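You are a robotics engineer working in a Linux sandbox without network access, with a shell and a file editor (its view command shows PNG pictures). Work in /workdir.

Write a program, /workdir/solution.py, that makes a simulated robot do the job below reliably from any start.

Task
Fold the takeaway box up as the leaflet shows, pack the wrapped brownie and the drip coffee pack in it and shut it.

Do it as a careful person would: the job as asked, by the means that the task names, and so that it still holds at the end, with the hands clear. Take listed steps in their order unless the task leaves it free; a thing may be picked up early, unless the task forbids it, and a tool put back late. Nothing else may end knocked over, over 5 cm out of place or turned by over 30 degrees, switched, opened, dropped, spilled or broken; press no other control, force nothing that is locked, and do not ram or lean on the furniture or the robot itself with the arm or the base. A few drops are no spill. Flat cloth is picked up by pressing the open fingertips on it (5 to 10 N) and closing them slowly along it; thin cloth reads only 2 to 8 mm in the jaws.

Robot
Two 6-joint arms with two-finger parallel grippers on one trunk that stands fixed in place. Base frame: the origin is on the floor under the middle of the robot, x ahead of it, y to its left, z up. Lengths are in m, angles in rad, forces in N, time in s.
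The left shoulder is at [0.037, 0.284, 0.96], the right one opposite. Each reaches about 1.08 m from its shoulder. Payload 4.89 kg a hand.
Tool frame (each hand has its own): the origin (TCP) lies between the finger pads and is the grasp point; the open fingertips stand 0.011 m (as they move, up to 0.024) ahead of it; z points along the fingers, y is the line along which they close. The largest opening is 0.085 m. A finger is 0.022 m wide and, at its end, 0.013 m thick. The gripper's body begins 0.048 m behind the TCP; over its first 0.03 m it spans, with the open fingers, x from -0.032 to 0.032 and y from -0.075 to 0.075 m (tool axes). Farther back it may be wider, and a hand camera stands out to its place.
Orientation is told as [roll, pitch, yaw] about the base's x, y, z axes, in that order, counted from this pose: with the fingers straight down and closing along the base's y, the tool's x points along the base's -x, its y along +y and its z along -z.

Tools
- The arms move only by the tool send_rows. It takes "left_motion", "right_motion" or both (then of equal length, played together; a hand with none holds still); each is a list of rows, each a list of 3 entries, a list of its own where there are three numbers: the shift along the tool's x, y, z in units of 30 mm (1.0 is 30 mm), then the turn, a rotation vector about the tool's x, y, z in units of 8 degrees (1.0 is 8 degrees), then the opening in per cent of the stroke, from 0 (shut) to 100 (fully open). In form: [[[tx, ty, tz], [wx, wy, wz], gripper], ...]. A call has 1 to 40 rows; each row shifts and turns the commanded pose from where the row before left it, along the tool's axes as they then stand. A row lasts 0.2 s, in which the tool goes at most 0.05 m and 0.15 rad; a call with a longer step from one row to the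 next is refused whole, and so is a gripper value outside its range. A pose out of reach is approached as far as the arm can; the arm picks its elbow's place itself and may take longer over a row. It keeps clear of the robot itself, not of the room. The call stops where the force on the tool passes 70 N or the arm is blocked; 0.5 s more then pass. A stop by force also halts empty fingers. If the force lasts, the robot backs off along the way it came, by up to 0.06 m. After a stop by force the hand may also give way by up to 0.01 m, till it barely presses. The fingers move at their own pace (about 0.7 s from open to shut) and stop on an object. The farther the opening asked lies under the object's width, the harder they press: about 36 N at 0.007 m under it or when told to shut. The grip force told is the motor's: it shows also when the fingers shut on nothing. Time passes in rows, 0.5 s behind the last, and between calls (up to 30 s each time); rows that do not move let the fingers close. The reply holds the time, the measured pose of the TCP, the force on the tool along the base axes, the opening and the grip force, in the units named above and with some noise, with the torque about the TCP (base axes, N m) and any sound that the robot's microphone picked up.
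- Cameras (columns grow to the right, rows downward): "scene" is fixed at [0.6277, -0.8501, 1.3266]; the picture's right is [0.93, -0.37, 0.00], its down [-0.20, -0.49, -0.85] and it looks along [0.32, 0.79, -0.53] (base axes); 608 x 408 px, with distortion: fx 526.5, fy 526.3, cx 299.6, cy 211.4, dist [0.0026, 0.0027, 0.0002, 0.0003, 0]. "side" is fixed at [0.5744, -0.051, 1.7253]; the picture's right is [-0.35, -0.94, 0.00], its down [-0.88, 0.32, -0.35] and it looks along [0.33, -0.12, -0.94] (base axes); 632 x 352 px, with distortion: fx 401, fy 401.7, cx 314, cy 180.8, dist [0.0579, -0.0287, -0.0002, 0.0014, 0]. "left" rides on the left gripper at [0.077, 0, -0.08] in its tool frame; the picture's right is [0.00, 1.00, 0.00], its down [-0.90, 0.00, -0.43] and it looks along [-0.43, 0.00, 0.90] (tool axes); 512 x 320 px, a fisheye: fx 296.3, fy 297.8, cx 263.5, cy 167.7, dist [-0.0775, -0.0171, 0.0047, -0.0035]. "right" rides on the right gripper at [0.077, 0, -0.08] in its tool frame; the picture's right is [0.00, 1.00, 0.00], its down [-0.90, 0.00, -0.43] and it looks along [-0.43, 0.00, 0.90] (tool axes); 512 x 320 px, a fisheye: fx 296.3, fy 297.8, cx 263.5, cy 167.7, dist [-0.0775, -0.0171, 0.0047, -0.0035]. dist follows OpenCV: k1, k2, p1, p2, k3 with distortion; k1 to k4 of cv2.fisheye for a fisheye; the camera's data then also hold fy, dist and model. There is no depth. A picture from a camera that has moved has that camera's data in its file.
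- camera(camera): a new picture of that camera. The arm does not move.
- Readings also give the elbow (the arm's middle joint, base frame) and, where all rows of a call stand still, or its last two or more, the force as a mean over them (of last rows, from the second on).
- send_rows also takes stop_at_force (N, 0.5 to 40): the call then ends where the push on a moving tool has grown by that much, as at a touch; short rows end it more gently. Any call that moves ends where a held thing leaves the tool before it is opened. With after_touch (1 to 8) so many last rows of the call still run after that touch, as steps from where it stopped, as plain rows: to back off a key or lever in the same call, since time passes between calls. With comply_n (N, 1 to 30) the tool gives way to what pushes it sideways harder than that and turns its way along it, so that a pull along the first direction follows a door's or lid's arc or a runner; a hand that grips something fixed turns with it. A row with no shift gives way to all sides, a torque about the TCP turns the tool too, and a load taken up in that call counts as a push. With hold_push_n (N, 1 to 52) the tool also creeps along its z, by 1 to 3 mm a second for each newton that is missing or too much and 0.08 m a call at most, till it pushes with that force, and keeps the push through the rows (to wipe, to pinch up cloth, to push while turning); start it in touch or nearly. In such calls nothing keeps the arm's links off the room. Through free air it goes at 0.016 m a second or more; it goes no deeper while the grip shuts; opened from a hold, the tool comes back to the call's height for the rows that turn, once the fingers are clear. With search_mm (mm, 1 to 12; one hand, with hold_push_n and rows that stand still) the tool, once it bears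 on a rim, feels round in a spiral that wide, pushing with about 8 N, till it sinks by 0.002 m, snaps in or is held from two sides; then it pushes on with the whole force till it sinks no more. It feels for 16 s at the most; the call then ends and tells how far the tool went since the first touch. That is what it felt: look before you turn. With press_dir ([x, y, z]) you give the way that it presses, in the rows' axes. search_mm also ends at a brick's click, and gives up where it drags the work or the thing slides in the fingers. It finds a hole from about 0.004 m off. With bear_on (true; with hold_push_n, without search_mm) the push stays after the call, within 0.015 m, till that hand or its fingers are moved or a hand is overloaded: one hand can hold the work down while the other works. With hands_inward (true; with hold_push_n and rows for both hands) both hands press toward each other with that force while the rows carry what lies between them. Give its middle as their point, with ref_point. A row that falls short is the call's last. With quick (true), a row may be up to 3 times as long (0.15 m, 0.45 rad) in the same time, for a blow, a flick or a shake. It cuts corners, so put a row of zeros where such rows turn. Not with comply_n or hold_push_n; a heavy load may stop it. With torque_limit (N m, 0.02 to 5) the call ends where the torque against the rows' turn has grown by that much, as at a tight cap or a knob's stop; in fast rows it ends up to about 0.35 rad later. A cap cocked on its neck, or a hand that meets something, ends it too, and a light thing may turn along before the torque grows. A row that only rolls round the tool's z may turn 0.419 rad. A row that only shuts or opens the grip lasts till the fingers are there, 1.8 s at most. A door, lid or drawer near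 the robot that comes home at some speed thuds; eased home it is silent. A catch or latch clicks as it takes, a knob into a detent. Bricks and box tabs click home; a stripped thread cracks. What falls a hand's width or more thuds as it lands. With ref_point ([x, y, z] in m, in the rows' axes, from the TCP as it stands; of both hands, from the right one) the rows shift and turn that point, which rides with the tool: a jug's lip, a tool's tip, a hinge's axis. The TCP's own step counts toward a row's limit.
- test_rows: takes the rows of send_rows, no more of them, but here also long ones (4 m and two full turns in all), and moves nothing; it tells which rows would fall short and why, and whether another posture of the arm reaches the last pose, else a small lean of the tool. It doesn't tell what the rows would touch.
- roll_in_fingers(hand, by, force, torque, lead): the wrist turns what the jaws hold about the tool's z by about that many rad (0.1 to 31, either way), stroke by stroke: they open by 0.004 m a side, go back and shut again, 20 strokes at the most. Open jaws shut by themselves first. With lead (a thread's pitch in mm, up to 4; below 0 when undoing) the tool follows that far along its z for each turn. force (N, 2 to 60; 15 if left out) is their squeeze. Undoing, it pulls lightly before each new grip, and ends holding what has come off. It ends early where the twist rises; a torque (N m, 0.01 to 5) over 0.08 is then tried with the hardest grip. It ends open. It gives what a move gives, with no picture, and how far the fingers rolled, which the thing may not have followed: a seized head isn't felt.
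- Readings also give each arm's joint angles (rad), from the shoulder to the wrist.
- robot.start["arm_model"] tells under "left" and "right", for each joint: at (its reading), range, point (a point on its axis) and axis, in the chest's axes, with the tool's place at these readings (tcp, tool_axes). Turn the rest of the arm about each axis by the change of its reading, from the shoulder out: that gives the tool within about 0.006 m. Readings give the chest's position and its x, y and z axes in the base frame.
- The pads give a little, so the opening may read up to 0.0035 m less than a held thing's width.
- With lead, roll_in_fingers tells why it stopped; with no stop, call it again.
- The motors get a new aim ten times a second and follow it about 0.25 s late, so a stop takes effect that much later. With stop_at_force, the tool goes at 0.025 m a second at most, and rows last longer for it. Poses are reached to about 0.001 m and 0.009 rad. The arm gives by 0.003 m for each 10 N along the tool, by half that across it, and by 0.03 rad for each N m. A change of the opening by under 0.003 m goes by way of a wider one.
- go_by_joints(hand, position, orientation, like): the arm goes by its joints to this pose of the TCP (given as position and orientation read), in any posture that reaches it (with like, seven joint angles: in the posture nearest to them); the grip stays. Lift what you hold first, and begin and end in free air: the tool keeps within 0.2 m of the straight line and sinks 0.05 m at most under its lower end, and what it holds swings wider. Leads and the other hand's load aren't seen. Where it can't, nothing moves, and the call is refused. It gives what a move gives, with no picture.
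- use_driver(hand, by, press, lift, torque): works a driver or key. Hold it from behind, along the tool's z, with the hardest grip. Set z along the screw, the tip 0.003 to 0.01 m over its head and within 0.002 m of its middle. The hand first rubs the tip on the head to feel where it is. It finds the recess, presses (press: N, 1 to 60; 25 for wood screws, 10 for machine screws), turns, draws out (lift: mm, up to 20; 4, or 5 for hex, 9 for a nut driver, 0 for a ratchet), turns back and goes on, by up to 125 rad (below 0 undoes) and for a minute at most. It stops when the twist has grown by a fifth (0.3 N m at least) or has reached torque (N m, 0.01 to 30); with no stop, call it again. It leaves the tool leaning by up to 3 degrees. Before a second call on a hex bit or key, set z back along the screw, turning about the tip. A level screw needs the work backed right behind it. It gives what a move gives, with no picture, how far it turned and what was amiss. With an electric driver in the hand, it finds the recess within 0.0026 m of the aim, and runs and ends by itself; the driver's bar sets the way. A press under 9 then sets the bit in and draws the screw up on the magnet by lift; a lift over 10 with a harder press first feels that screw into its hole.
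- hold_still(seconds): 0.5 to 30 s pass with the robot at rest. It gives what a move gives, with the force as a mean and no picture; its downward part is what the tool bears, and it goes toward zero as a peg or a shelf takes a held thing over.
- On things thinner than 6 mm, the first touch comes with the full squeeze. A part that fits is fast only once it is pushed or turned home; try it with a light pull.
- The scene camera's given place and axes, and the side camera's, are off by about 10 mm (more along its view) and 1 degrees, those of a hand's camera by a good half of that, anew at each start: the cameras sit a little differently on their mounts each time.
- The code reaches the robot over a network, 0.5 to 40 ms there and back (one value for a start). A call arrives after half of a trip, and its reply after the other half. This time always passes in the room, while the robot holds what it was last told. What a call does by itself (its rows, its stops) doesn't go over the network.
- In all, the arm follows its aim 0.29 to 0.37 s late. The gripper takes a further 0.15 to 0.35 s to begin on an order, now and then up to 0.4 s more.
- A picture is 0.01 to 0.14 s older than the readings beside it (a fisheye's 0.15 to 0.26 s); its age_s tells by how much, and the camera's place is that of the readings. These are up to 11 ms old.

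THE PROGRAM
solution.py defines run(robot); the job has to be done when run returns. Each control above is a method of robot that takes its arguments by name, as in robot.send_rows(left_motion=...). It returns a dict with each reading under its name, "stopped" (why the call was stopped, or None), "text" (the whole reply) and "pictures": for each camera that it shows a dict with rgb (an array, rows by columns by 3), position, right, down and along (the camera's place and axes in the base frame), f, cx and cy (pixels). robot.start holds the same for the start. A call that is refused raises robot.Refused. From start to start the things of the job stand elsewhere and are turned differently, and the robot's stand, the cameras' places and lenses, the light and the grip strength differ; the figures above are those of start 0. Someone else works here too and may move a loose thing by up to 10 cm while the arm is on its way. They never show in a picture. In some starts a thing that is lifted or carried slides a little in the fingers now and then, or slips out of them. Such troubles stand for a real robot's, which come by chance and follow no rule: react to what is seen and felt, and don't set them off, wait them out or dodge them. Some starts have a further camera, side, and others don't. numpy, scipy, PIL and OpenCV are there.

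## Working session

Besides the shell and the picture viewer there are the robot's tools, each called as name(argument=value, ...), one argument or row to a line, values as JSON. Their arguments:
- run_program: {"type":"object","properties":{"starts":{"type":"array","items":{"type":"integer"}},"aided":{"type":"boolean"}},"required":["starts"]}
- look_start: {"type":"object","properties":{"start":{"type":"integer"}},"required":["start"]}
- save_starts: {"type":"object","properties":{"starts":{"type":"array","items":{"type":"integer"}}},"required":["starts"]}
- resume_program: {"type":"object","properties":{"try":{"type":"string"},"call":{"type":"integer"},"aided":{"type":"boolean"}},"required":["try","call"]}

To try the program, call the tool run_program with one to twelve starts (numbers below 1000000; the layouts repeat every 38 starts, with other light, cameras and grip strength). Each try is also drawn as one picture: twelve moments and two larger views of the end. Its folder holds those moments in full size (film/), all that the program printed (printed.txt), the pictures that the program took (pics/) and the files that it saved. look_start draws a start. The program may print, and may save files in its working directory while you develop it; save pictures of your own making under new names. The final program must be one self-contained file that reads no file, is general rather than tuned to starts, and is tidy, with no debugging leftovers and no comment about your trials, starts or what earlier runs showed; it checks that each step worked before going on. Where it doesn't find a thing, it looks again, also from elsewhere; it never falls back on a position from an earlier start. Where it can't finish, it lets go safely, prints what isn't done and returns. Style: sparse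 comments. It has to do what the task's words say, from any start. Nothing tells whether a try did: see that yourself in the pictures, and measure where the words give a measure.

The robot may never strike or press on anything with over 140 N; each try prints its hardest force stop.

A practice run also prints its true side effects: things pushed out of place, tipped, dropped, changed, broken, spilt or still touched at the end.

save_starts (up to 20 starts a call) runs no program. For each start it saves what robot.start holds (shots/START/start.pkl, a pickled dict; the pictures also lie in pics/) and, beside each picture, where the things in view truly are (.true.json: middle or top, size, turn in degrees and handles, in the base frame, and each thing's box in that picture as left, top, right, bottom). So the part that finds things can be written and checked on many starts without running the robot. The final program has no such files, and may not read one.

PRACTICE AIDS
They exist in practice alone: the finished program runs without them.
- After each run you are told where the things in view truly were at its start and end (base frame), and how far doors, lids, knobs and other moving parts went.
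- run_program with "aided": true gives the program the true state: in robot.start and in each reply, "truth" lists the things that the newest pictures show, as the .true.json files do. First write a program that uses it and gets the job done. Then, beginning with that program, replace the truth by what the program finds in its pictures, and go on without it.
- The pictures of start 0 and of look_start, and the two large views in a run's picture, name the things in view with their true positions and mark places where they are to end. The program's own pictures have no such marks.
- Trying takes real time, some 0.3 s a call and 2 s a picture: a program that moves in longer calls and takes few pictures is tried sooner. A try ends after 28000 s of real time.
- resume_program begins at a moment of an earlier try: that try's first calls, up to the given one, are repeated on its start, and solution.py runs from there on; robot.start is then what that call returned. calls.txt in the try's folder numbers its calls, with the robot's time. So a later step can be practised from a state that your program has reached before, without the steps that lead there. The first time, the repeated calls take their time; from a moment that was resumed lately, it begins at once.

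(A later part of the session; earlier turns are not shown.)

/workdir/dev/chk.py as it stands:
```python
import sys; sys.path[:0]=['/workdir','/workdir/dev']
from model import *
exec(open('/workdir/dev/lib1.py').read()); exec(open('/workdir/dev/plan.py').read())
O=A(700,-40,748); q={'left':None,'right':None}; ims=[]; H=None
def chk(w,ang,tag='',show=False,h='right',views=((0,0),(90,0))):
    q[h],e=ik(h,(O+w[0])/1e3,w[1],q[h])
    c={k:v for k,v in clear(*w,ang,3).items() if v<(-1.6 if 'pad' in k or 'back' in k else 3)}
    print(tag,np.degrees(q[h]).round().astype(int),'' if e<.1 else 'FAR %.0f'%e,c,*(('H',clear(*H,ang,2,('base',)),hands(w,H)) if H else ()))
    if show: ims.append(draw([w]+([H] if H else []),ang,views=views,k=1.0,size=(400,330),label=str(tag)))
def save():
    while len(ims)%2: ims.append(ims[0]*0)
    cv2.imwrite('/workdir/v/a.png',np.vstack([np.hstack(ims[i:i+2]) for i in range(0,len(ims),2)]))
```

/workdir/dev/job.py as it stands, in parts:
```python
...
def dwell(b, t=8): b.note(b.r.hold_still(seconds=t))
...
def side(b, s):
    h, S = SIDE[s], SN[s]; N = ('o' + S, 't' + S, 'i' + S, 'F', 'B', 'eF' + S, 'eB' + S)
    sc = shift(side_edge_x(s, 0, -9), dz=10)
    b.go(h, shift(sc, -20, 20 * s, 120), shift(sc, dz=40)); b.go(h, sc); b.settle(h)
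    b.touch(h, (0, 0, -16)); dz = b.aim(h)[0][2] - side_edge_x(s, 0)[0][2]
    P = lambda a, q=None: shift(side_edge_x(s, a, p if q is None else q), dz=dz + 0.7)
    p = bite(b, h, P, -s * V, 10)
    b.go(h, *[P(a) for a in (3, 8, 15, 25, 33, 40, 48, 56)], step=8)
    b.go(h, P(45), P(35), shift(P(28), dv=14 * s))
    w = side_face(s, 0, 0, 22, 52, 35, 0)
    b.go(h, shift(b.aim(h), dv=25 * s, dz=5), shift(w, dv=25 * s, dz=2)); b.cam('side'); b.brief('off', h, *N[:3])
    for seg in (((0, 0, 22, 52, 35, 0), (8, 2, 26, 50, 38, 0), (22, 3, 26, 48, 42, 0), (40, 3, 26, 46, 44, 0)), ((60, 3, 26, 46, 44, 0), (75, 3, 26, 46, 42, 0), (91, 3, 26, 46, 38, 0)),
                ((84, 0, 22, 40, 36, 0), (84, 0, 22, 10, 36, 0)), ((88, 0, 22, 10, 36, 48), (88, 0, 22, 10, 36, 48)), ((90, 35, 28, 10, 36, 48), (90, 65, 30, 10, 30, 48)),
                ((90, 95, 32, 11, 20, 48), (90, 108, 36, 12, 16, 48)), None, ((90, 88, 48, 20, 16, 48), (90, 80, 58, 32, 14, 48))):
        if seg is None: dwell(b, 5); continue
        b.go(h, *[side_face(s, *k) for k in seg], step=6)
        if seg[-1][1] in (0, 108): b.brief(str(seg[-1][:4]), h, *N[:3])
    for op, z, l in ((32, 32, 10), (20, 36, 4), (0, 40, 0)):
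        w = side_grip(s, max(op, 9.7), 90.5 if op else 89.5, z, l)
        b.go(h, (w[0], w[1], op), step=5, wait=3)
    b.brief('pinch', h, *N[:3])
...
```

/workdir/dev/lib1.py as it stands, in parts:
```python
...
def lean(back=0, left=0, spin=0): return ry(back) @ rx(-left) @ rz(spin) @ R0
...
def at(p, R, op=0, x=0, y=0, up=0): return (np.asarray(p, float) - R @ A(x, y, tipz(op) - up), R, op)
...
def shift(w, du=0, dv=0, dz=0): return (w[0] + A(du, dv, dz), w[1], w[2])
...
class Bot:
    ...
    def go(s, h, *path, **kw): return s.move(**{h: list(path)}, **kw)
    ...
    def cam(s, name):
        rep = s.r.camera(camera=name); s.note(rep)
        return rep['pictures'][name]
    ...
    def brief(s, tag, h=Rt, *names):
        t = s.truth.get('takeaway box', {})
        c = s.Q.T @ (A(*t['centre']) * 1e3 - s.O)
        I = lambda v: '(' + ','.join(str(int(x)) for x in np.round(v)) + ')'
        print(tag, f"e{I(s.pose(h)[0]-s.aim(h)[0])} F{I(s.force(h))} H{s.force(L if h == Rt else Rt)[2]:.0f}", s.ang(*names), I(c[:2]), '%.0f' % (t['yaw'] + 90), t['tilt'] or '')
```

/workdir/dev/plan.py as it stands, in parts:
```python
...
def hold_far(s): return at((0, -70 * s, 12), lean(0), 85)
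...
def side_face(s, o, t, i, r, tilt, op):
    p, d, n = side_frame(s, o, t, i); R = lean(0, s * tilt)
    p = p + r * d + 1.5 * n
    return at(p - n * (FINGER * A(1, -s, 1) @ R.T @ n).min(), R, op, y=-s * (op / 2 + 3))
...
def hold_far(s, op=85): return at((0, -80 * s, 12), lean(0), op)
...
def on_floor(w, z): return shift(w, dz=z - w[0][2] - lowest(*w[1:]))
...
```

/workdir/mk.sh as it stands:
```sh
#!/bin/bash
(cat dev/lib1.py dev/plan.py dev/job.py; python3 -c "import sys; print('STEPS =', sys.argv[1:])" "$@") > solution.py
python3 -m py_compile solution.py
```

```bash
cd /workdir; python - <<'E'
s=open('dev/job.py').read()
a=s.index("    b.go(h, *[P(a) for a in (3, 8, 15, 25, 33, 40, 48, 56)]"); e=s.index("        if seg is None")
s=s[:a]+'''    b.go(h, *[P(a, np.interp(a, (25, 60), (p, 3))) for a in (3, 8, 15, 25, 33, 40, 48, 56, 64, 72, 80)], step=8); dwell(b, 5); b.brief('80', h, *N[:3])
    b.go(h, P(65, 2), P(50, 0), P(35, -5), shift(P(30, -5), dv=20 * s))
    w = on_floor(at((0, 190 * s, 0), lean(0, 44 * s)), 2.5)
    b.go(h, shift(w, dv=45 * s, dz=15), shift(w, dv=35 * s)); b.cam('side'); b.brief('off', h, *N[:3])
    b.go(h, w, step=6); b.brief('under', h, *N[:3])
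    for seg in (((12, 3, 38, 40, 44, 0), (25, 3, 38, 40, 44, 0), (40, 3, 38, 40, 44, 0)), ((60, 3, 38, 40, 44, 0), (75, 3, 38, 40, 42, 0), (91, 3, 38, 40, 38, 0)),
                ((84, 0, 34, 36, 36, 0), (84, 0, 34, 10, 36, 0)), ((88, 1, 34, 10, 36, 48), (88, 1, 34, 10, 36, 48)), ((90, 35, 38, 10, 34, 48), (90, 65, 40, 10, 26, 48)),
                ((90, 95, 42, 11, 18, 48), (90, 108, 44, 12, 16, 48)), None, ((90, 88, 50, 20, 16, 48), (90, 80, 58, 32, 14, 48))):
'''+s[e:]
s=s.replace("if seg[-1][1] in (0, 108)","if seg[-1][1] in (0, 3, 108)")
open('dev/job.py','w').write(s)
E
cat > /tmp/c1.py <<'E'
exec(open('/workdir/dev/chk.py').read())
H=hold_far(1)
A0={'B':91,'lid':-45,'F':91,'eFL':90,'eFR':90,'eBL':90,'eBR':90}
chk(on_floor(at((0,190,0),lean(0,44)),2.5),{**A0,'iL':34},'under',True,h='left',views=((0,0),))
for k in ((12,3,38,40,44),(40,3,38,40,44),(91,3,38,40,38)):
    chk(side_face(1,*k,0),{**A0,'oL':k[0],'tL':k[1],'iL':k[2]},k,True,h='left',views=((0,0),))
print(on_floor(at((0,190,0),lean(0,44)),2.5)[0], side_face(1,12,3,38,40,44,0)[0])
E
python /tmp/c1.py;./mk.sh 'left_ears(b)' 'nudge(b,1)' 'side(b,1)' 'lock(b,1)' 'swap(b)' 'side(b,-1)' 'lock(b,-1)' 'park(b)'
```

```text
under [ -4  44  99 138  46  -6]  {'iL:back-': -4.6} H {} (188.2, 'fol+')
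(12, 3, 38, 40, 44) [ -4  41  99 135  46  -6]  {} H {} (183.4, 'fol+')
(40, 3, 38, 40, 44) [ -1  38  97 134  46  -1]  {} H {} (151.3, 'fol+')
(91, 3, 38, 40, 38) [  9  39  91 136  53  11]  {} H {} (60.7, 'cpl+')
[  0.  206.6  25.8] [  0.  203.1  55.8]
```

resume_program(
  try="043_start2",
  call=79,
  aided=true,
)

```text
start 2: the program ran to its end; ended at 318 s after 68 calls; force stops 0; side effects: takeaway box is still touched; takeaway box right side is still touched; picture: runs/050_start2/film.png
truly, at the start (base frame, m): takeaway box middle [0.75, -0.04, 0.749], turned -90.0 degrees; wrapped brownie middle [0.855, 0.251, 0.756], turned 109.0 degrees; takeaway box inside top [0.754, -0.04, 0.751], turned -90.0 degrees; drip coffee pack middle [0.904, -0.25, 0.756], turned -167.0 degrees; takeaway box left inner wall middle [0.75, 0.141, 0.749], turned to -0.0 degrees (shut 90.0, open 0.0); takeaway box left wall top middle [0.75, 0.11, 0.749], turned to -0.0 degrees (shut 90.0, open 0.0); takeaway box left front ear middle [0.679, 0.064, 0.749], turned to -0.0 degrees (shut 90.0, open 0.0); takeaway box right inner wall middle [0.75, -0.221, 0.749], turned to -0.0 degrees (shut 90.0, open 0.0); takeaway box left outer wall middle [0.75, 0.078, 0.749], turned to 0.0 degrees (shut 90.0, open 0.0); takeaway box right front ear middle [0.679, -0.144, 0.749], turned to -0.0 degrees (shut 90.0, open 0.0); takeaway box right wall top middle [0.75, -0.19, 0.749], turned to -0.0 degrees (shut 90.0, open 0.0); takeaway box right outer wall middle [0.75, -0.158, 0.749], turned to 0.0 degrees (shut 90.0, open 0.0); takeaway box left back ear middle [0.821, 0.064, 0.749], turned to 0.0 degrees (shut 90.0, open 0.0); takeaway box right back ear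 middle [0.821, -0.144, 0.749], turned to 0.0 degrees (shut 90.0, open 0.0); takeaway box front wall middle [0.677, -0.04, 0.749], turned to 0.0 degrees (shut 90.0, open 0.0); takeaway box left lid wing middle [0.894, 0.058, 0.749], turned to 0.0 degrees (shut 90.0, open 0.0)
truly, at the end (base frame, m): takeaway box middle [0.699, -0.04, 0.749], turned -88.0 degrees; wrapped brownie middle [0.855, 0.251, 0.756], turned 109.0 degrees; takeaway box inside top [0.703, -0.039, 0.751], turned -88.0 degrees; drip coffee pack middle [0.904, -0.25, 0.756], turned -167.0 degrees; takeaway box right back ear middle [0.726, -0.123, 0.776], turned to 91.8 degrees (shut 90.0, open 0.0); takeaway box right front ear middle [0.678, -0.124, 0.776], turned to 94.2 degrees (shut 90.0, open 0.0); takeaway box right outer wall middle [0.703, -0.157, 0.749], turned to -0.1 degrees (shut 90.0, open 0.0); takeaway box left inner wall middle [0.695, 0.087, 0.802], turned to 92.9 degrees (shut 90.0, open 0.0); takeaway box left lid wing middle [0.764, 0.06, 0.839], turned to 1.3 degrees (shut 90.0, open 0.0); takeaway box right wall top middle [0.704, -0.189, 0.749], turned to 0.7 degrees (shut 90.0, open 0.0); takeaway box left back ear middle [0.72, 0.046, 0.776], turned to 90.1 degrees (shut 90.0, open 0.0); takeaway box left front ear middle [0.673, 0.044, 0.776], turned to 91.7 degrees (shut 90.0, open 0.0); takeaway box back wall middle [0.742, -0.038, 0.779], turned to 93.1 degrees (shut 90.0, open 0.0); takeaway box front wall middle [0.657, -0.041, 0.778], turned to 93.2 degrees (shut 90.0, open 0.0); takeaway box left wall top middle [0.695, 0.103, 0.778], turned to 10.5 degrees (shut 90.0, open 0.0); takeaway box left outer wall middle [0.696, 0.075, 0.763], turned to 27.4 degrees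 (shut 90.0, open 0.0)
truly, parts that move: takeaway box left inner wall turns from 90 (shut) to 0 (open) degrees: -0 at the start, -0 to 154.9 on the way, 92.9 at the end; takeaway box left wall top turns from 90 (shut) to 0 (open) degrees: -0 at the start, -0 to 25.7 on the way, 10.5 at the end; takeaway box left front ear turns from 90 (shut) to 0 (open) degrees: -0 at the start, -39 to 155.2 on the way, 91.7 at the end; takeaway box right inner wall turns from 90 (shut) to 0 (open) degrees: -0 at the start, -0 to -0 on the way, 0 at the end; takeaway box left outer wall turns from 90 (shut) to 0 (open) degrees: 0 at the start, 0 to 79.8 on the way, 27.4 at the end; takeaway box right front ear turns from 90 (shut) to 0 (open) degrees: -0 at the start, -0 to 94.3 on the way, 94.2 at the end; takeaway box right wall top turns from 90 (shut) to 0 (open) degrees: -0 at the start, -0 to 0.7 on the way, 0.7 at the end; takeaway box right outer wall turns from 90 (shut) to 0 (open) degrees: 0 at the start, -0.1 to 0 on the way, -0.1 at the end
-- left_ears(b)
swap e(0,0,0) F(0,-1,1) H-1 tL=1 B=84 F=86 eBR=92 lid=-45 eFR=94 (-2,1) 2 
off e(0,0,-1) F(0,0,0) H35 eFL=92 B=84 F=87 (1,0) 2 
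off e(-1,-1,1) F(0,0,0) H34 eBL=90 B=86 F=87 (1,0) 2 
-- nudge(b,1)
off e(0,0,0) F(0,0,0) H34 eBL=90 B=93 F=93 eBR=92 lid=-43 eFR=94 (1,0) 2 
-- side(b,1)
   bite 6 15.9
80 e(0,0,0) F(0,1,-1) H34 oL=6 tL=13 iL=58 (1,-1) 2 
off e(1,-1,1) F(0,0,0) H34 oL=1 tL=1 iL=31 (1,-1) 2 
under e(0,0,0) F(0,0,0) H34 oL=2 tL=2 iL=33 (1,-1) 2 
(40, 3, 38, 40) e(-1,-1,1) F(-1,0,-1) H33 oL=31 tL=8 iL=49 (1,-1) 2 
(91, 3, 38, 40) e(1,0,0) F(0,1,0) H35 oL=80 tL=9 iL=52 (1,-1) 2 
(84, 0, 34, 10) e(0,1,1) F(0,1,2) H34 oL=62 tL=12 iL=71 (1,-1) 2 
(90, 108, 44, 12) e(-1,0,0) F(1,1,1) H34 oL=16 tL=8 iL=132 (1,-1) 2 
pinch e(0,0,-1) F(2,1,1) H35 oL=27 tL=5 iL=142 (1,-1) 2 
-- lock(b,1)
down 39 0.0032 e(0,-1,11) F(-8,2,23) H36 oL=28 tL=5 B=93 F=93 iL=142 (1,-1) 2 
down 33 0.0032 e(1,-1,17) F(-6,2,35) H34 oL=29 tL=6 B=93 F=93 iL=147 (1,-1) 2 
down 22 0.0032 e(2,-1,19) F(-3,4,36) H35 oL=29 tL=11 B=93 F=93 iL=155 (1,-1) 2 
down 10 0.0032 e(4,-1,18) F(-3,1,37) H34 oL=27 tL=25 B=93 F=93 iL=154 (1,-1) 2 
off e(0,0,2) F(0,0,0) H36 oL=27 tL=10 B=93 F=93 iL=93 (1,-1) 2
```

```bash
cd /workdir; ls; ls runs | tail -5; cat mk.sh; wc -l dev/*.py; cat dev/lib1.py
```

```text
__pycache__
dev
mk.sh
pics
runs
shots
solution.py
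start0
tools.py
v
046_start2
047_start2
048_start2
049_start2
050_start2
#!/bin/bash
(cat dev/lib1.py dev/plan.py dev/job.py; python3 -c "import sys; print('STEPS =', sys.argv[1:])" "$@") > solution.py
python3 -m py_compile solution.py
   12 dev/chk.py
   27 dev/e1.py
   20 dev/e10.py
   20 dev/e11.py
   18 dev/e12.py
   17 dev/e13.py
   15 dev/e14.py
   11 dev/e15.py
   26 dev/e16.py
   17 dev/e17.py
   21 dev/e18.py
   11 dev/e19.py
   21 dev/e2.py
   16 dev/e20.py
    7 dev/e21.py
   13 dev/e22.py
   12 dev/e23.py
    7 dev/e24.py
   26 dev/e3.py
   22 dev/e4.py
   36 dev/e5.py
   28 dev/e6.py
   19 dev/e7.py
   19 dev/e8.py
   20 dev/e9.py
  129 dev/job.py
   83 dev/lib0.py
  130 dev/lib1.py
  102 dev/model.py
  100 dev/plan.py
 1005 total
import numpy as np, cv2
from scipy.spatial.transform import Rotation as Rot
np.set_printoptions(precision=1, suppress=True, linewidth=200)
R0 = np.diag([-1.0, 1.0, -1.0])
L, Rt = 'left', 'right'
def rx(d): return Rot.from_euler('x', d, degrees=True).as_matrix()
def ry(d): return Rot.from_euler('y', d, degrees=True).as_matrix()
def rz(d): return Rot.from_euler('z', d, degrees=True).as_matrix()
def A(*v): return np.array(v, float)
def unit(v): v = np.asarray(v, float); return v / np.linalg.norm(v)
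def sin(d): return np.sin(np.radians(d))
def cos(d): return np.cos(np.radians(d))
def frame(z, y):
    z = unit(z); y = np.asarray(y, float); y = unit(y - z * (y @ z))
    return np.column_stack([np.cross(y, z), y, z])
def lean(back=0, left=0, spin=0): return ry(back) @ rx(-left) @ rz(spin) @ R0
def tipz(op): return np.interp(op, [0, 20.6, 42.9, 64, 85], [23.9, 24.0, 22.0, 17.9, 10.9])
def at(p, R, op=0, x=0, y=0, up=0): return (np.asarray(p, float) - R @ A(x, y, tipz(op) - up), R, op)
def lowest(R, op):
    h, t = op / 2, tipz(op)
    P = A(*[(a * x, b * y, z) for a in (1, -1) for b in (1, -1) for x, y, z in ((11, h + 6.35, t), (9, h + 13, t - 4))])
    return (P @ R[2]).min()
def blend(a, b, t):
    return (a[0] + (b[0] - a[0]) * t, a[1] @ Rot.from_rotvec(t * Rot.from_matrix(a[1].T @ b[1]).as_rotvec()).as_matrix(), a[2] + (b[2] - a[2]) * t)
def shift(w, du=0, dv=0, dz=0): return (w[0] + A(du, dv, dz), w[1], w[2])
def other(rep): return [l for l in rep['text'].split('\n') if not l.startswith(('left_', 'right_', 'chest', 'clock', 'left joints', 'right joints'))]
SHORT = {'front wall': 'F', 'back wall': 'B', 'lid': 'lid', 'tuck flap': 'flap'}
for _s, _n in (('left', 'L'), ('right', 'R')):
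    SHORT.update({f'{_s} front ear': 'eF' + _n, f'{_s} back ear': 'eB' + _n, f'{_s} outer wall': 'o' + _n, f'{_s} wall top': 't' + _n, f'{_s} inner wall': 'i' + _n, f'{_s} lid wing': 'w' + _n})

class Bot:
    """Poses are (TCP in mm, rotation, opening in mm) in the box's frame."""
    def __init__(s, robot):
        s.carrying = False; s.seen = {L: 0, Rt: 0}; s.r = robot; s.last = robot.start; s.truth = {}; s.note(s.last)
        s.O = A(750, -40, 748); s.Q = np.eye(3)
        s.cmd = {h: s.world(h) for h in (L, Rt)}
        s.op = {h: s.last[h + '_opening'] * 1000 for h in (L, Rt)}
        for h in s.op:
            if s.op[h] < 4 or s.last[h + '_grasp_force'] > 10: s.op[h] = 0
    def note(s, rep):
        if 'left_position' in rep: s.last = rep
        s.fresh = set()
        for t in (rep.get('truth') or []):
            n = t['name'].replace('takeaway box ', ''); n = SHORT.get(n, n); s.truth[n] = t; s.fresh.add(n)
    def locate(s):
        t = s.truth['takeaway box']; s.O = A(t['centre'][0] * 1e3, t['centre'][1] * 1e3, s.O[2]); s.Q = rz(t['yaw'] + 90)
    def world(s, h): return np.array(s.last[h + '_position']) * 1e3, Rot.from_euler('xyz', s.last[h + '_orientation']).as_matrix() @ R0
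    def pose(s, h):
        p, R = s.world(h); return s.Q.T @ (p - s.O), s.Q.T @ R, s.op[h]
    def aim(s, h):
        p, R = s.cmd[h]; return s.Q.T @ (p - s.O), s.Q.T @ R, s.op[h]
    def force(s, h): return s.Q.T @ np.array(s.last[h + '_wrist_force'])
    def move(s, left=None, right=None, step=35, turn=0.13, wait=0, **kw):
        paths = {h: p for h, p in ((L, left), (Rt, right)) if p is not None}
        n = max(len(p) for p in paths.values()); s.goal = {**getattr(s, 'goal', {}), **{h: p[-1] for h, p in paths.items()}}
        rows = {h: [] for h in paths}; poses = {h: [] for h in paths}
        cur = dict(s.cmd); index = []
        for i in range(n + wait):
            goal = {}; k = 1
            for h, p in paths.items():
                P, R, op = p[min(i, len(p) - 1)]
                P, R = s.O + s.Q @ P, s.Q @ R
                rv = Rot.from_matrix(cur[h][1].T @ R).as_rotvec()
                goal[h] = (P, R, rv, op)
                k = max(k, int(np.ceil(np.linalg.norm(P - cur[h][0]) / step - 1e-6)), int(np.ceil(np.linalg.norm(rv) / turn - 1e-6)))
            index += [i] * k
            for h, (P, R, rv, op) in goal.items():
                p0, Rc = cur[h]; d = (P - p0) / k
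                for j in range(k):
                    rows[h].append([(Rc.T @ d / 30).tolist(), (rv / k / np.radians(8)).tolist(), float(np.clip(op / 0.85, 0, 100))])
                    Rc = Rc @ Rot.from_rotvec(rv / k).as_matrix()
                    poses[h].append((p0 + d * (j + 1), Rc))
                cur[h] = (P, R)
        m = len(next(iter(rows.values())))
        for a in range(0, m, 40):
            rep = s.r.send_rows(**{h + '_motion': rows[h][a:a + 40] for h in rows}, **kw)
            s.note(rep); b = min(a + 40, m) - 1
            short = [l for l in other(rep) if 'short by' in l]
            if short: print('SHORT', short[0][:200])
            for h in rows:
                s.cmd[h] = poses[h][b]; s.op[h] = rows[h][b][2] * 0.85
                if rep['stopped'] or short or 'hold_push_n' in kw or 'comply_n' in kw: s.cmd[h] = s.world(h); s.seen[h] = 0
                elif np.linalg.norm(s.force(h)) < 2.2:
                    s.seen[h] = min(s.seen[h] + 1, 3); s.cmd[h] = blend((*s.cmd[h], 0), (*s.world(h), 0), 1 / s.seen[h])[:2]
            for l in other(rep):
                if 'sound' in l.lower() or 'click' in l.lower(): print('   >', l[:150])
            if rep['stopped'] and 'held thing' in rep['stopped'] and not s.carrying:
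                import re
                row = a + int(re.search(r'row (\d+)', rep['stopped']).group(1)) - 1
                print('   (false loss)', rep['stopped'][:34])
                return s.move(**{h: p[min(index[row], len(p) - 1):] for h, p in paths.items()}, step=step, turn=turn, wait=wait, **kw)
            if rep['stopped']:
                ('stop_at_force' in kw or print('STOPPED', rep['stopped'])); break
        return rep
    def go(s, h, *path, **kw): return s.move(**{h: list(path)}, **kw)
    def settle(s, *hands): s.move(**{h: [s.goal[h]] for h in hands})
    def touch(s, h, d, force=3, step=3):
        rep = s.go(h, shift(s.aim(h), *d), step=step, stop_at_force=force)
        return bool(rep['stopped'])
    def press(s, h, want=30):
        s.touch(h, (0, 0, -16))
        z = s.pose(h)[0][2] + lowest(*s.pose(h)[1:])
        for i in range(3):
            miss = want - s.force(h)[2]
            if abs(miss) < 0.2 * want: break
            s.go(h, shift(s.aim(h), dz=-miss / 3.6), step=4, wait=1)
        return z
    def bear(s, h, want=30):
        s.touch(h, (0, 0, -16))
        z = s.pose(h)[0][2] + lowest(*s.pose(h)[1:])
        w = s.aim(h)
        kw = dict(hold_push_n=want, bear_on=True, press_dir=(w[1].T @ A(0, 0, -1)).tolist())
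        s.go(h, w, wait=7, **kw)
        for i in range(3):
            f = s.force(h)
            if np.hypot(*f[:2]) < 3: break
            s.go(h, shift(s.aim(h), *(f[:2] / 2.8)), wait=2, **kw)
        return z
    def release(s, h, up=12):
        s.go(h, shift(s.aim(h), dz=up + 20), step=10, wait=1); s.cmd[h] = s.world(h); s.seen[h] = 1
    def cam(s, name):
        rep = s.r.camera(camera=name); s.note(rep)
        return rep['pictures'][name]
    def ang(s, *names):
        return ' '.join(f"{n}={t['now']:.0f}" for n, t in s.truth.items() if 'now' in t and n in s.fresh and (n in names or not names and abs(t['now']) >= .5))
    def brief(s, tag, h=Rt, *names):
        t = s.truth.get('takeaway box', {})
        c = s.Q.T @ (A(*t['centre']) * 1e3 - s.O)
        I = lambda v: '(' + ','.join(str(int(x)) for x in np.round(v)) + ')'
        print(tag, f"e{I(s.pose(h)[0]-s.aim(h)[0])} F{I(s.force(h))} H{s.force(L if h == Rt else Rt)[2]:.0f}", s.ang(*names), I(c[:2]), '%.0f' % (t['yaw'] + 90), t['tilt'] or '')
```

```bash
cd /workdir; cat dev/plan.py; cat dev/job.py
```

```text
def lid_frame(B, lid):
    o = A(44 + 58 * cos(B), 0, 1.5 + 58 * sin(B)); a = B + lid
    return o, A(cos(a), 0, sin(a)), A(-sin(a), 0, cos(a))
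V = A(0, 1, 0)
def back_push(B, lid, press=0, side=20, up=0, v=-94):
    o, r, n = lid_frame(B, lid)
    R = rz(-18) @ lean(0, -side, 0)
    return at(o + (77 + (v + 78) * 0.327 - press) * r + v * V - 1.5 * n, R, 0, x=11, y=0 if up else -6.35, up=up)
def back_pinch(B, absolute, op, sink=0):
    o, r, n = lid_frame(B, absolute - B)
    R = frame(-r + V, n)
    return (o + 62 * r - 50 * V - 24 * R[:, 2] - A(0, 0, sink), R, op)
HOLD_BACK = at((-24, -20, 12), lean(-30, 0, 0), 85, x=11)
U = A(1, 0, 0); Z = A(0, 0, 1)
TIPS = A(*[(a * x, b * y, z) for a in (1, -1) for b in (1, -1) for x, y, z in ((11, 6.35, 0), (9, 13, -4))])
def rest_on(p, n, R):
    """Shut fingertip over the point p of a face with outer normal n."""
    return at(p - n * (TIPS @ R.T @ n).min(), R)
def front_edge(a, press=0, tilt=0, up=0, v=-50):
    r, n = A(-cos(a), 0, sin(a)), A(-sin(a), 0, -cos(a))
    return at(A(-44, v, 1.5) + (58.3 - press) * r + 1.5 * n, lean(-tilt), x=-11, up=up)
def front_face(a, v=-50):
    r, n = A(-cos(a), 0, sin(a)), A(-sin(a), 0, -cos(a))
    R = lean(-np.interp(a, (40, 60, 100, 150), (45, 45, 35, 20)), -np.interp(a, (60, 120), (0, 18)))
    return rest_on(A(-44, v, 1.5) + np.interp(a, (40, 90, 150), (50, 42, 44)) * r + 1.5 * n, n, R)
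HOLD_FRONT = at((36, 44, 12), lean(4), 85, x=-11)
def ear_push(k, s, W, E, gap=0):
    """k: +1 back wall, -1 front wall; s: +1 left, -1 right."""
    h, n = A(k * cos(W), 0, sin(W)), A(-k * sin(W), 0, cos(W))
    d, m = cos(E) * s * V + sin(E) * n, sin(E) * s * V - cos(E) * n
    return rest_on(A(44 * k, 85 * s, 1.5) + 18 * h + 30 * d + (1.5 + gap) * m, m, lean(k * (90 - W) * 0.5 * max(0, 1 - E / 75), 44 * s))
def hold_far(s): return at((0, -70 * s, 12), lean(0), 85)
def side_frame(s, o, t, i):
    d = lambda a: A(0, s * cos(a), sin(a))
    return A(0, 88 * s, 1.5) + 58.3 * d(o) + 6.7 * d(o + t), d(o + t + i), d(o + t + i - 90)
def side_edge(s, a, press=0):
    p, r, n = side_frame(s, 0, 0, a)
    return at(p + (59 - press) * r + 1.5 * n, lean(), y=-6.35 * s)
FINGER = A(*[(a * x, y, z) for a in (1, -1) for x, y, z in ((11, 0, 0), (11, 6.35, 0), (9, 13, -4))]) - A(0, 3, 0)
def side_face(s, o, t, i, r, tilt, op):
    p, d, n = side_frame(s, o, t, i); R = lean(0, s * tilt)
    p = p + r * d + 1.5 * n
    return at(p - n * (FINGER * A(1, -s, 1) @ R.T @ n).min(), R, op, y=-s * (op / 2 + 3))
def side_grip(s, op, outer, z, tilt):
    return at((0, s * outer, z), lean(0, s * tilt), op, y=s * op / 2)
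def side_edge_x(s, a, press=0, u=0, end=59):
    p, r, n = side_frame(s, 0, 0, a)
    return at(p + u * U + (end - press) * r + 1.5 * n, lean(0, 0, -90 * s), x=-11)
def cage(s, o, r, op, tilt):
    p = A(0, 88 * s, 1.5) + r * A(0, s * cos(o), sin(o)) + 1.5 * A(0, s * sin(o), -cos(o))
    return at(p, lean(0, s * tilt), op, y=s * op / 2)
def ear_push(k, s, W, E, gap=0):
    """k: +1 back wall, -1 front wall; s: +1 left, -1 right."""
    h, n = A(k * cos(W), 0, sin(W)), A(-k * sin(W), 0, cos(W))
    d, m = cos(E) * s * V + sin(E) * n, sin(E) * s * V - cos(E) * n
    R = lean(-k * np.interp(E, (60, 130), (0, 12)), s * np.interp(E, (0, 60, 130), (52, 40, 15)))
    return rest_on(A(44 * k, 85 * s, 1.5) + 26 * h + 28 * d + (1.5 + gap) * m, m, R)
def ear_push(k, s, W, E, gap=0):
    """k: +1 back wall, -1 front wall; s: +1 left, -1 right."""
    h, n = A(k * cos(W), 0, sin(W)), A(-k * sin(W), 0, cos(W))
    d, m = cos(E) * s * V + sin(E) * n, sin(E) * s * V - cos(E) * n
    R = lean(-k * np.interp(E, (60, 130), (0, 12)), s * np.interp(E, (-20, 20, 60, 130), (60, 50, 42, 24)))
    return rest_on(A(44 * k, 85 * s, 1.5) + np.interp(E, (-20, 60), (30, 24)) * h + np.interp(E, (-20, 20), (33, 28)) * d + (1.5 + gap) * m, m, R)
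HOLD_FRONT = at((36, 70, 12), lean(0), 85, x=-11)
HOLD_BACK = at((-33, -20, 12), lean(-30, 0, 0), 85, x=11)
def wing_back(s, B, lid, gap=0):
    o, r, n = lid_frame(B, lid)
    return rest_on(o + 45 * r + s * 92 * V - (1.5 + gap) * n, -n, rz(18 * s) @ lean(0, 55 * s))
def back_face(s, B, gap=0):
    r, n = A(cos(B), 0, sin(B)), A(sin(B), 0, -cos(B))
    return rest_on(A(44, 70 * s, 1.5) + 34 * r + (1.5 + gap) * n, n, rz(-20 * s) @ lean(0, 66 * s))
def back_pinch(B, absolute, op, sink=0, s=-1):
    o, r, n = lid_frame(B, absolute - B)
    R = frame(-r - s * V, -s * n)
    return (o + 62 * r + 50 * s * V - 24 * R[:, 2] - A(0, 0, sink), R, op)
def hold_far(s, op=85): return at((0, -80 * s, 12), lean(0), op)
def front_face(a, v=-50, s=-1):
    r, n = A(-cos(a), 0, sin(a)), A(-sin(a), 0, -cos(a))
    R = lean(-np.interp(a, (40, 60, 100, 150), (45, 45, 35, 20)), s * np.interp(a, (60, 120), (0, 18)))
    return rest_on(A(-44, 50 * s, 1.5) + np.interp(a, (40, 90, 150), (50, 42, 44)) * r + 1.5 * n, n, R)
def back_push(B, lid, press=0, side=20, up=0, v=94, s=-1):
    o, r, n = lid_frame(B, lid)
    R = rz(18 * s) @ lean(0, side * s, 0)
    return at(o + (77 - (v - 78) * 0.327 - press) * r + s * v * V - 1.5 * n, R, 0, x=11, y=0 if up else 6.35 * s, up=up)
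def on_floor(w, z): return shift(w, dz=z - w[0][2] - lowest(*w[1:]))
def ear_push(k, s, E, gap=0, W=90):
    """k: +1 back wall, -1 front wall; s: +1 left, -1 right."""
    h, n = A(k * cos(W), 0, sin(W)), A(-k * sin(W), 0, cos(W))
    d, m = cos(E) * s * V + sin(E) * n, sin(E) * s * V - cos(E) * n
    R = rz(-k * s * np.interp(E, (0, 60), (14, 0))) @ lean(-k * np.interp(E, (60, 130), (0, 14)), s * np.interp(E, (0, 60, 130), (50, 42, 24)))
    w = rest_on(A(44 * k, 85 * s, 1.5) + 10 * h + np.interp(E, (0, 90), (31, 29)) * d + (1.5 + gap) * m, m, R)
    return on_floor(w, 6)
def ear_push(k, s, E, W=90):
    """k: +1 back wall, -1 front wall; s: +1 left, -1 right."""
    h, n = A(k * cos(W), 0, sin(W)), A(-k * sin(W), 0, cos(W))
    d, m = cos(E) * s * V + sin(E) * n, sin(E) * s * V - cos(E) * n
    R = rz(-k * s * np.interp(E, (-25, 0, 60), (4, 14, 0))) @ lean(-k * np.interp(E, (60, 130), (0, 6)), s * np.interp(E, (0, 60, 130), (52, 44, 28)))
    w = rest_on(A(44 * k, 85 * s, 1.5) + 10 * h + np.interp(E, (0, 90), (30, 27)) * d + 1.5 * m, m, R)
    return on_floor(w, 6)
def ear_start(k, s): return on_floor(at((96 * k, 107 * s, 0), lean(0, 52 * s)), 6)
SIDE = {1: L, -1: Rt}; SN = {1: 'L', -1: 'R'}
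def down(w): return (w[1].T @ A(0, 0, -1)).tolist()
def back_off(w, d): return shift(w, *(-d * w[1][:, 2]))
def drag(b):
    hold = shift(HOLD_BACK, du=4, dv=20)
    b.move(left=[shift(hold, dz=100), hold]); b.settle(L)
    b.bear(L, 20); w = b.aim(L)
    b.go(L, shift(w, du=700 - b.O[0]), step=6, hold_push_n=20, press_dir=down(w)); b.brief('drag', L)
    b.release(L); b.locate()
def dwell(b, t=8): b.note(b.r.hold_still(seconds=t))
def offset(b, h, w): return b.aim(h)[0] - w[0]
def bite(b, h, P, d, want=9):
    for p in (1, 3.5, 6, 8.5, 11):
        b.go(h, P(0, p), step=3); f = -b.force(h) @ d
        if f > want: break
    print('   bite', p, round(f, 1))
    return p
def raise_back(b):
    sc = shift(back_push(0, 0, -9, v=97), dz=8)
    b.move(left=[shift(HOLD_BACK, dz=5), HOLD_BACK], right=[shift(sc, dz=100), sc]); b.settle(L, Rt)
    b.bear(L, 40); b.locate()
    b.touch(Rt, (0, 0, -16)); dz = b.aim(Rt)[0][2] - back_push(0, 0)[0][2]
    P = lambda a, q=None: shift(back_push(0, a, p if q is None else q, v=97), dz=dz + 0.3)
    p = bite(b, Rt, P, -U)
    b.go(Rt, *[P(a) for a in (2, 5, 10, 15, 20, 25, 30, 35, 40, 45, 50)], step=8); b.brief('bite1')
    Q = lambda B, l, p=0: back_push(B, l, p, 35, 12, 95)
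    b.go(Rt, P(40), P(30), shift(P(25), du=14), Q(0, 20, -12))
    b.go(Rt, Q(0, 20, 4), step=4)
    b.go(Rt, *[Q(B, l, 3) for B, l in ((3, 28), (10, 35), (20, 42), (30, 48), (40, 53), (50, 58), (65, 65))], step=8); b.brief('bite2')
    b.go(Rt, Q(50, 55), Q(35, 40), shift(Q(30, 30), 15, -40, 15))
    w = back_pinch(22, 62, 85)
    b.go(Rt, shift(b.aim(Rt), dv=-30, dz=30), back_off(w, 70)); b.settle(Rt); b.cam('scene'); b.brief('off')
    b.go(Rt, w, step=15)
    b.go(Rt, back_pinch(22, 62, 0), wait=4); print(b.last['right_opening'], b.last['right_grasp_force'])
    b.go(Rt, *[back_pinch(B, a, 0, 1) for B, a in ((40, 70), (60, 80), (90, 88), (105, 85), (120, 80), (138, 75), (148, 72))], step=10)
    b.go(Rt, *[back_pinch(B, a, 0, 1) for B, a in ((156, 72), (162, 72), (168, 72))], step=5); dwell(b); b.brief('max')
    b.go(Rt, *[back_pinch(B, a, 0, 1) for B, a in ((150, 68), (135, 66), (120, 62), (100, 58), (75, 48))], step=10); b.brief('back')
    w = back_pinch(75, 48, 70)
    b.go(Rt, w, wait=3); b.go(Rt, shift(w, -10, -90, 10)); b.cam('scene'); b.brief('off')
def raise_front(b):
    b.release(L, 20)
    sc = shift(front_edge(0, -9), dz=8)
    b.move(left=[shift(HOLD_FRONT, du=-30, dz=20), shift(HOLD_FRONT, du=-20), HOLD_FRONT], right=[shift(b.aim(Rt), du=-120, dz=30), shift(sc, dz=60, dv=-40), sc]); b.settle(L, Rt)
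    b.bear(L, 40); b.locate(); b.brief('held')
    b.touch(Rt, (0, 0, -14)); dz = b.aim(Rt)[0][2] - front_edge(0)[0][2]
    P = lambda a, q=None: shift(front_edge(a, p if q is None else q), dz=dz + 0.3)
    p = bite(b, Rt, P, U, 7)
    b.go(Rt, *[P(a) for a in (3, 8, 15, 25, 33, 40)], step=8); b.brief('40', Rt, 'F')
    b.go(Rt, P(30), shift(P(20), du=-12), front_edge(15, -10, 20, 7))
    b.go(Rt, front_edge(15, 3, 20, 7), front_edge(22, 3, 28, 7), front_edge(30, 2, 36, 7), front_edge(38, 2, 45, 7), step=5)
    b.go(Rt, *[front_face(a) for a in (45, 60, 75, 90, 105, 120, 135, 150)], step=10)
    b.go(Rt, front_face(160), front_face(170), step=5); dwell(b); b.brief('max')
    b.go(Rt, *[front_face(a) for a in (160, 140, 120, 100, 80, 70)], step=10); b.brief('off')
def hold(b, h, w, *via):
    b.go(h, *via, shift(w, dz=8), w); b.settle(h); b.bear(h, 35); b.locate()
def ears(b, s):
    h, S = SIDE[s], SN[s]
    for k, n in ((-1, 'F'), (1, 'B')):
        e = 'e' + n + S
        P = lambda E: ear_push(k, s, E, np.interp(E, (100, 160), (90, 87)))
        w = ear_start(k, s)
        b.go(h, shift(w, 0, 50 * s, 40), shift(w, dv=35 * s, dz=6)); b.go(h, w)
        for seg in ((-25, -12, 0, 15, 30, 45, 60), (75, 90, 105, 120, 135, 150, 154)):
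            b.go(h, *[P(E) for E in seg], step=8)
        dwell(b)
        b.go(h, *[P(E) for E in (135, 110, 90, 75)], shift(P(75), dv=55 * s, dz=30), step=12); b.brief('off', h, 'F', 'B', 'eF' + S, 'eB' + S)
def right_ears(b):
    b.go(Rt, shift(b.aim(Rt), -20, -70, 20)); b.release(L)
    hold(b, L, hold_far(-1)); b.cam('side'); ears(b, -1)
def left_ears(b):
    b.go(Rt, shift(b.aim(Rt), dv=-30, dz=60)); b.release(L); b.go(L, shift(b.aim(L), dz=70))
    b.move(left=[shift(hold_far(-1), dv=150, dz=90)], right=[shift(hold_far(1), dz=80)]); b.brief('swap')
    hold(b, Rt, hold_far(1)); b.cam('side'); ears(b, 1)
def nudge(b, s):
    h = SIDE[s]; N = ('F', 'B', 'lid', 'eFL', 'eFR', 'eBL', 'eBR')
    w = front_face(60, s=s)
    b.go(h, shift(w, -10, 110 * s, 30), shift(w, du=-10), w, front_face(74, s=s))
    b.go(h, front_face(84, s=s), front_face(97, s=s), step=3, stop_at_force=4)
    b.go(h, front_face(75, s=s), step=6)
    Q = lambda B, l, p=0: back_push(B, l, p, 35, 16, 97, s)
    b.go(h, shift(w, -10, 110 * s, 60), shift(Q(78, -45, -20), dv=70 * s), Q(78, -45, -20))
    b.go(h, Q(78, -45), Q(92, -45), Q(92, -25), step=6)
    b.go(h, Q(88, -45, -10), shift(Q(88, -45, -15), dv=70 * s), step=12); b.brief('off', h, *N)
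def run(robot):
    b = Bot(robot); b.locate()
    for f in STEPS:
        print('--', f)
        if eval(f) is False: break

def side(b, s):
    h, S = SIDE[s], SN[s]; N = ('o' + S, 't' + S, 'i' + S, 'F', 'B', 'eF' + S, 'eB' + S)
    sc = shift(side_edge_x(s, 0, -9), dz=10)
    b.go(h, shift(sc, -20, 20 * s, 120), shift(sc, dz=40)); b.go(h, sc); b.settle(h)
    b.touch(h, (0, 0, -16)); dz = b.aim(h)[0][2] - side_edge_x(s, 0)[0][2]
    P = lambda a, q=None: shift(side_edge_x(s, a, p if q is None else q), dz=dz + 0.7)
    p = bite(b, h, P, -s * V, 10)
    b.go(h, *[P(a, np.interp(a, (25, 60), (p, 3))) for a in (3, 8, 15, 25, 33, 40, 48, 56, 64, 72, 80)], step=8); dwell(b, 5); b.brief('80', h, *N[:3])
    b.go(h, P(65, 2), P(50, 0), P(35, -5), shift(P(30, -5), dv=20 * s))
    w = on_floor(at((0, 190 * s, 0), lean(0, 44 * s)), 2.5)
    b.go(h, shift(w, dv=45 * s, dz=15), shift(w, dv=35 * s)); b.cam('side'); b.brief('off', h, *N[:3])
    b.go(h, w, step=6); b.brief('under', h, *N[:3])
    for seg in (((12, 3, 38, 40, 44, 0), (25, 3, 38, 40, 44, 0), (40, 3, 38, 40, 44, 0)), ((60, 3, 38, 40, 44, 0), (75, 3, 38, 40, 42, 0), (91, 3, 38, 40, 38, 0)),
                ((84, 0, 34, 36, 36, 0), (84, 0, 34, 10, 36, 0)), ((88, 1, 34, 10, 36, 48), (88, 1, 34, 10, 36, 48)), ((90, 35, 38, 10, 34, 48), (90, 65, 40, 10, 26, 48)),
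                ((90, 95, 42, 11, 18, 48), (90, 108, 44, 12, 16, 48)), None, ((90, 88, 50, 20, 16, 48), (90, 80, 58, 32, 14, 48))):
        if seg is None: dwell(b, 5); continue
        b.go(h, *[side_face(s, *k) for k in seg], step=6)
        if seg[-1][1] in (0, 3, 108): b.brief(str(seg[-1][:4]), h, *N[:3])
    for op, z, l in ((32, 32, 10), (20, 36, 4), (0, 40, 0)):
        w = side_grip(s, max(op, 9.7), 90.5 if op else 89.5, z, l)
        b.go(h, (w[0], w[1], op), step=5, wait=3)
    b.brief('pinch', h, *N[:3])
def lock(b, s):
    h, S = SIDE[s], SN[s]; N = ('o' + S, 't' + S, 'i' + S, 'F', 'B')
    for i in range(12):
        rep = b.go(h, shift(b.aim(h), dz=-4), step=2); z = b.pose(h)[0][2] - 24
        if 'click' in rep['text'] or i % 3 == 2: b.brief(f"down {z:.0f} {b.last[h + '_opening']}", h, *N)
        if 'click' in rep['text'] or b.force(h)[2] > 50 or z < 12: break
    ok = 'click' in rep['text']
    w = b.pose(h); b.go(h, w, step=5); b.go(h, (w[0], w[1], 30), wait=3)
    b.go(h, shift(b.aim(h), dz=70)); b.cam('side'); b.brief('off', h, *N); return ok
def grip_wall(b, s, push=12):
    h = SIDE[s]; w = side_grip(s, 9.7, 89.5, 14, 0); o = lambda w, op: (w[0], w[1], op)
    b.go(h, o(shift(w, dz=70), 30)); b.go(h, o(w, 30), step=12); b.go(h, o(w, 0), wait=4); w = b.aim(h)
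    b.go(h, w, wait=3, hold_push_n=push, bear_on=True, press_dir=down(w)); b.brief('grip', h); print(b.last[h + '_opening'])
def swap(b):
    b.release(Rt); b.go(Rt, shift(b.aim(Rt), dz=60)); b.go(Rt, shift(b.aim(Rt), dv=-130, dz=20))
    grip_wall(b, 1); b.locate()
def park(b):
    b.go(Rt, shift(b.aim(Rt), dv=-80, dz=60)); b.cam('scene'); b.cam('right'); b.brief('end')
```

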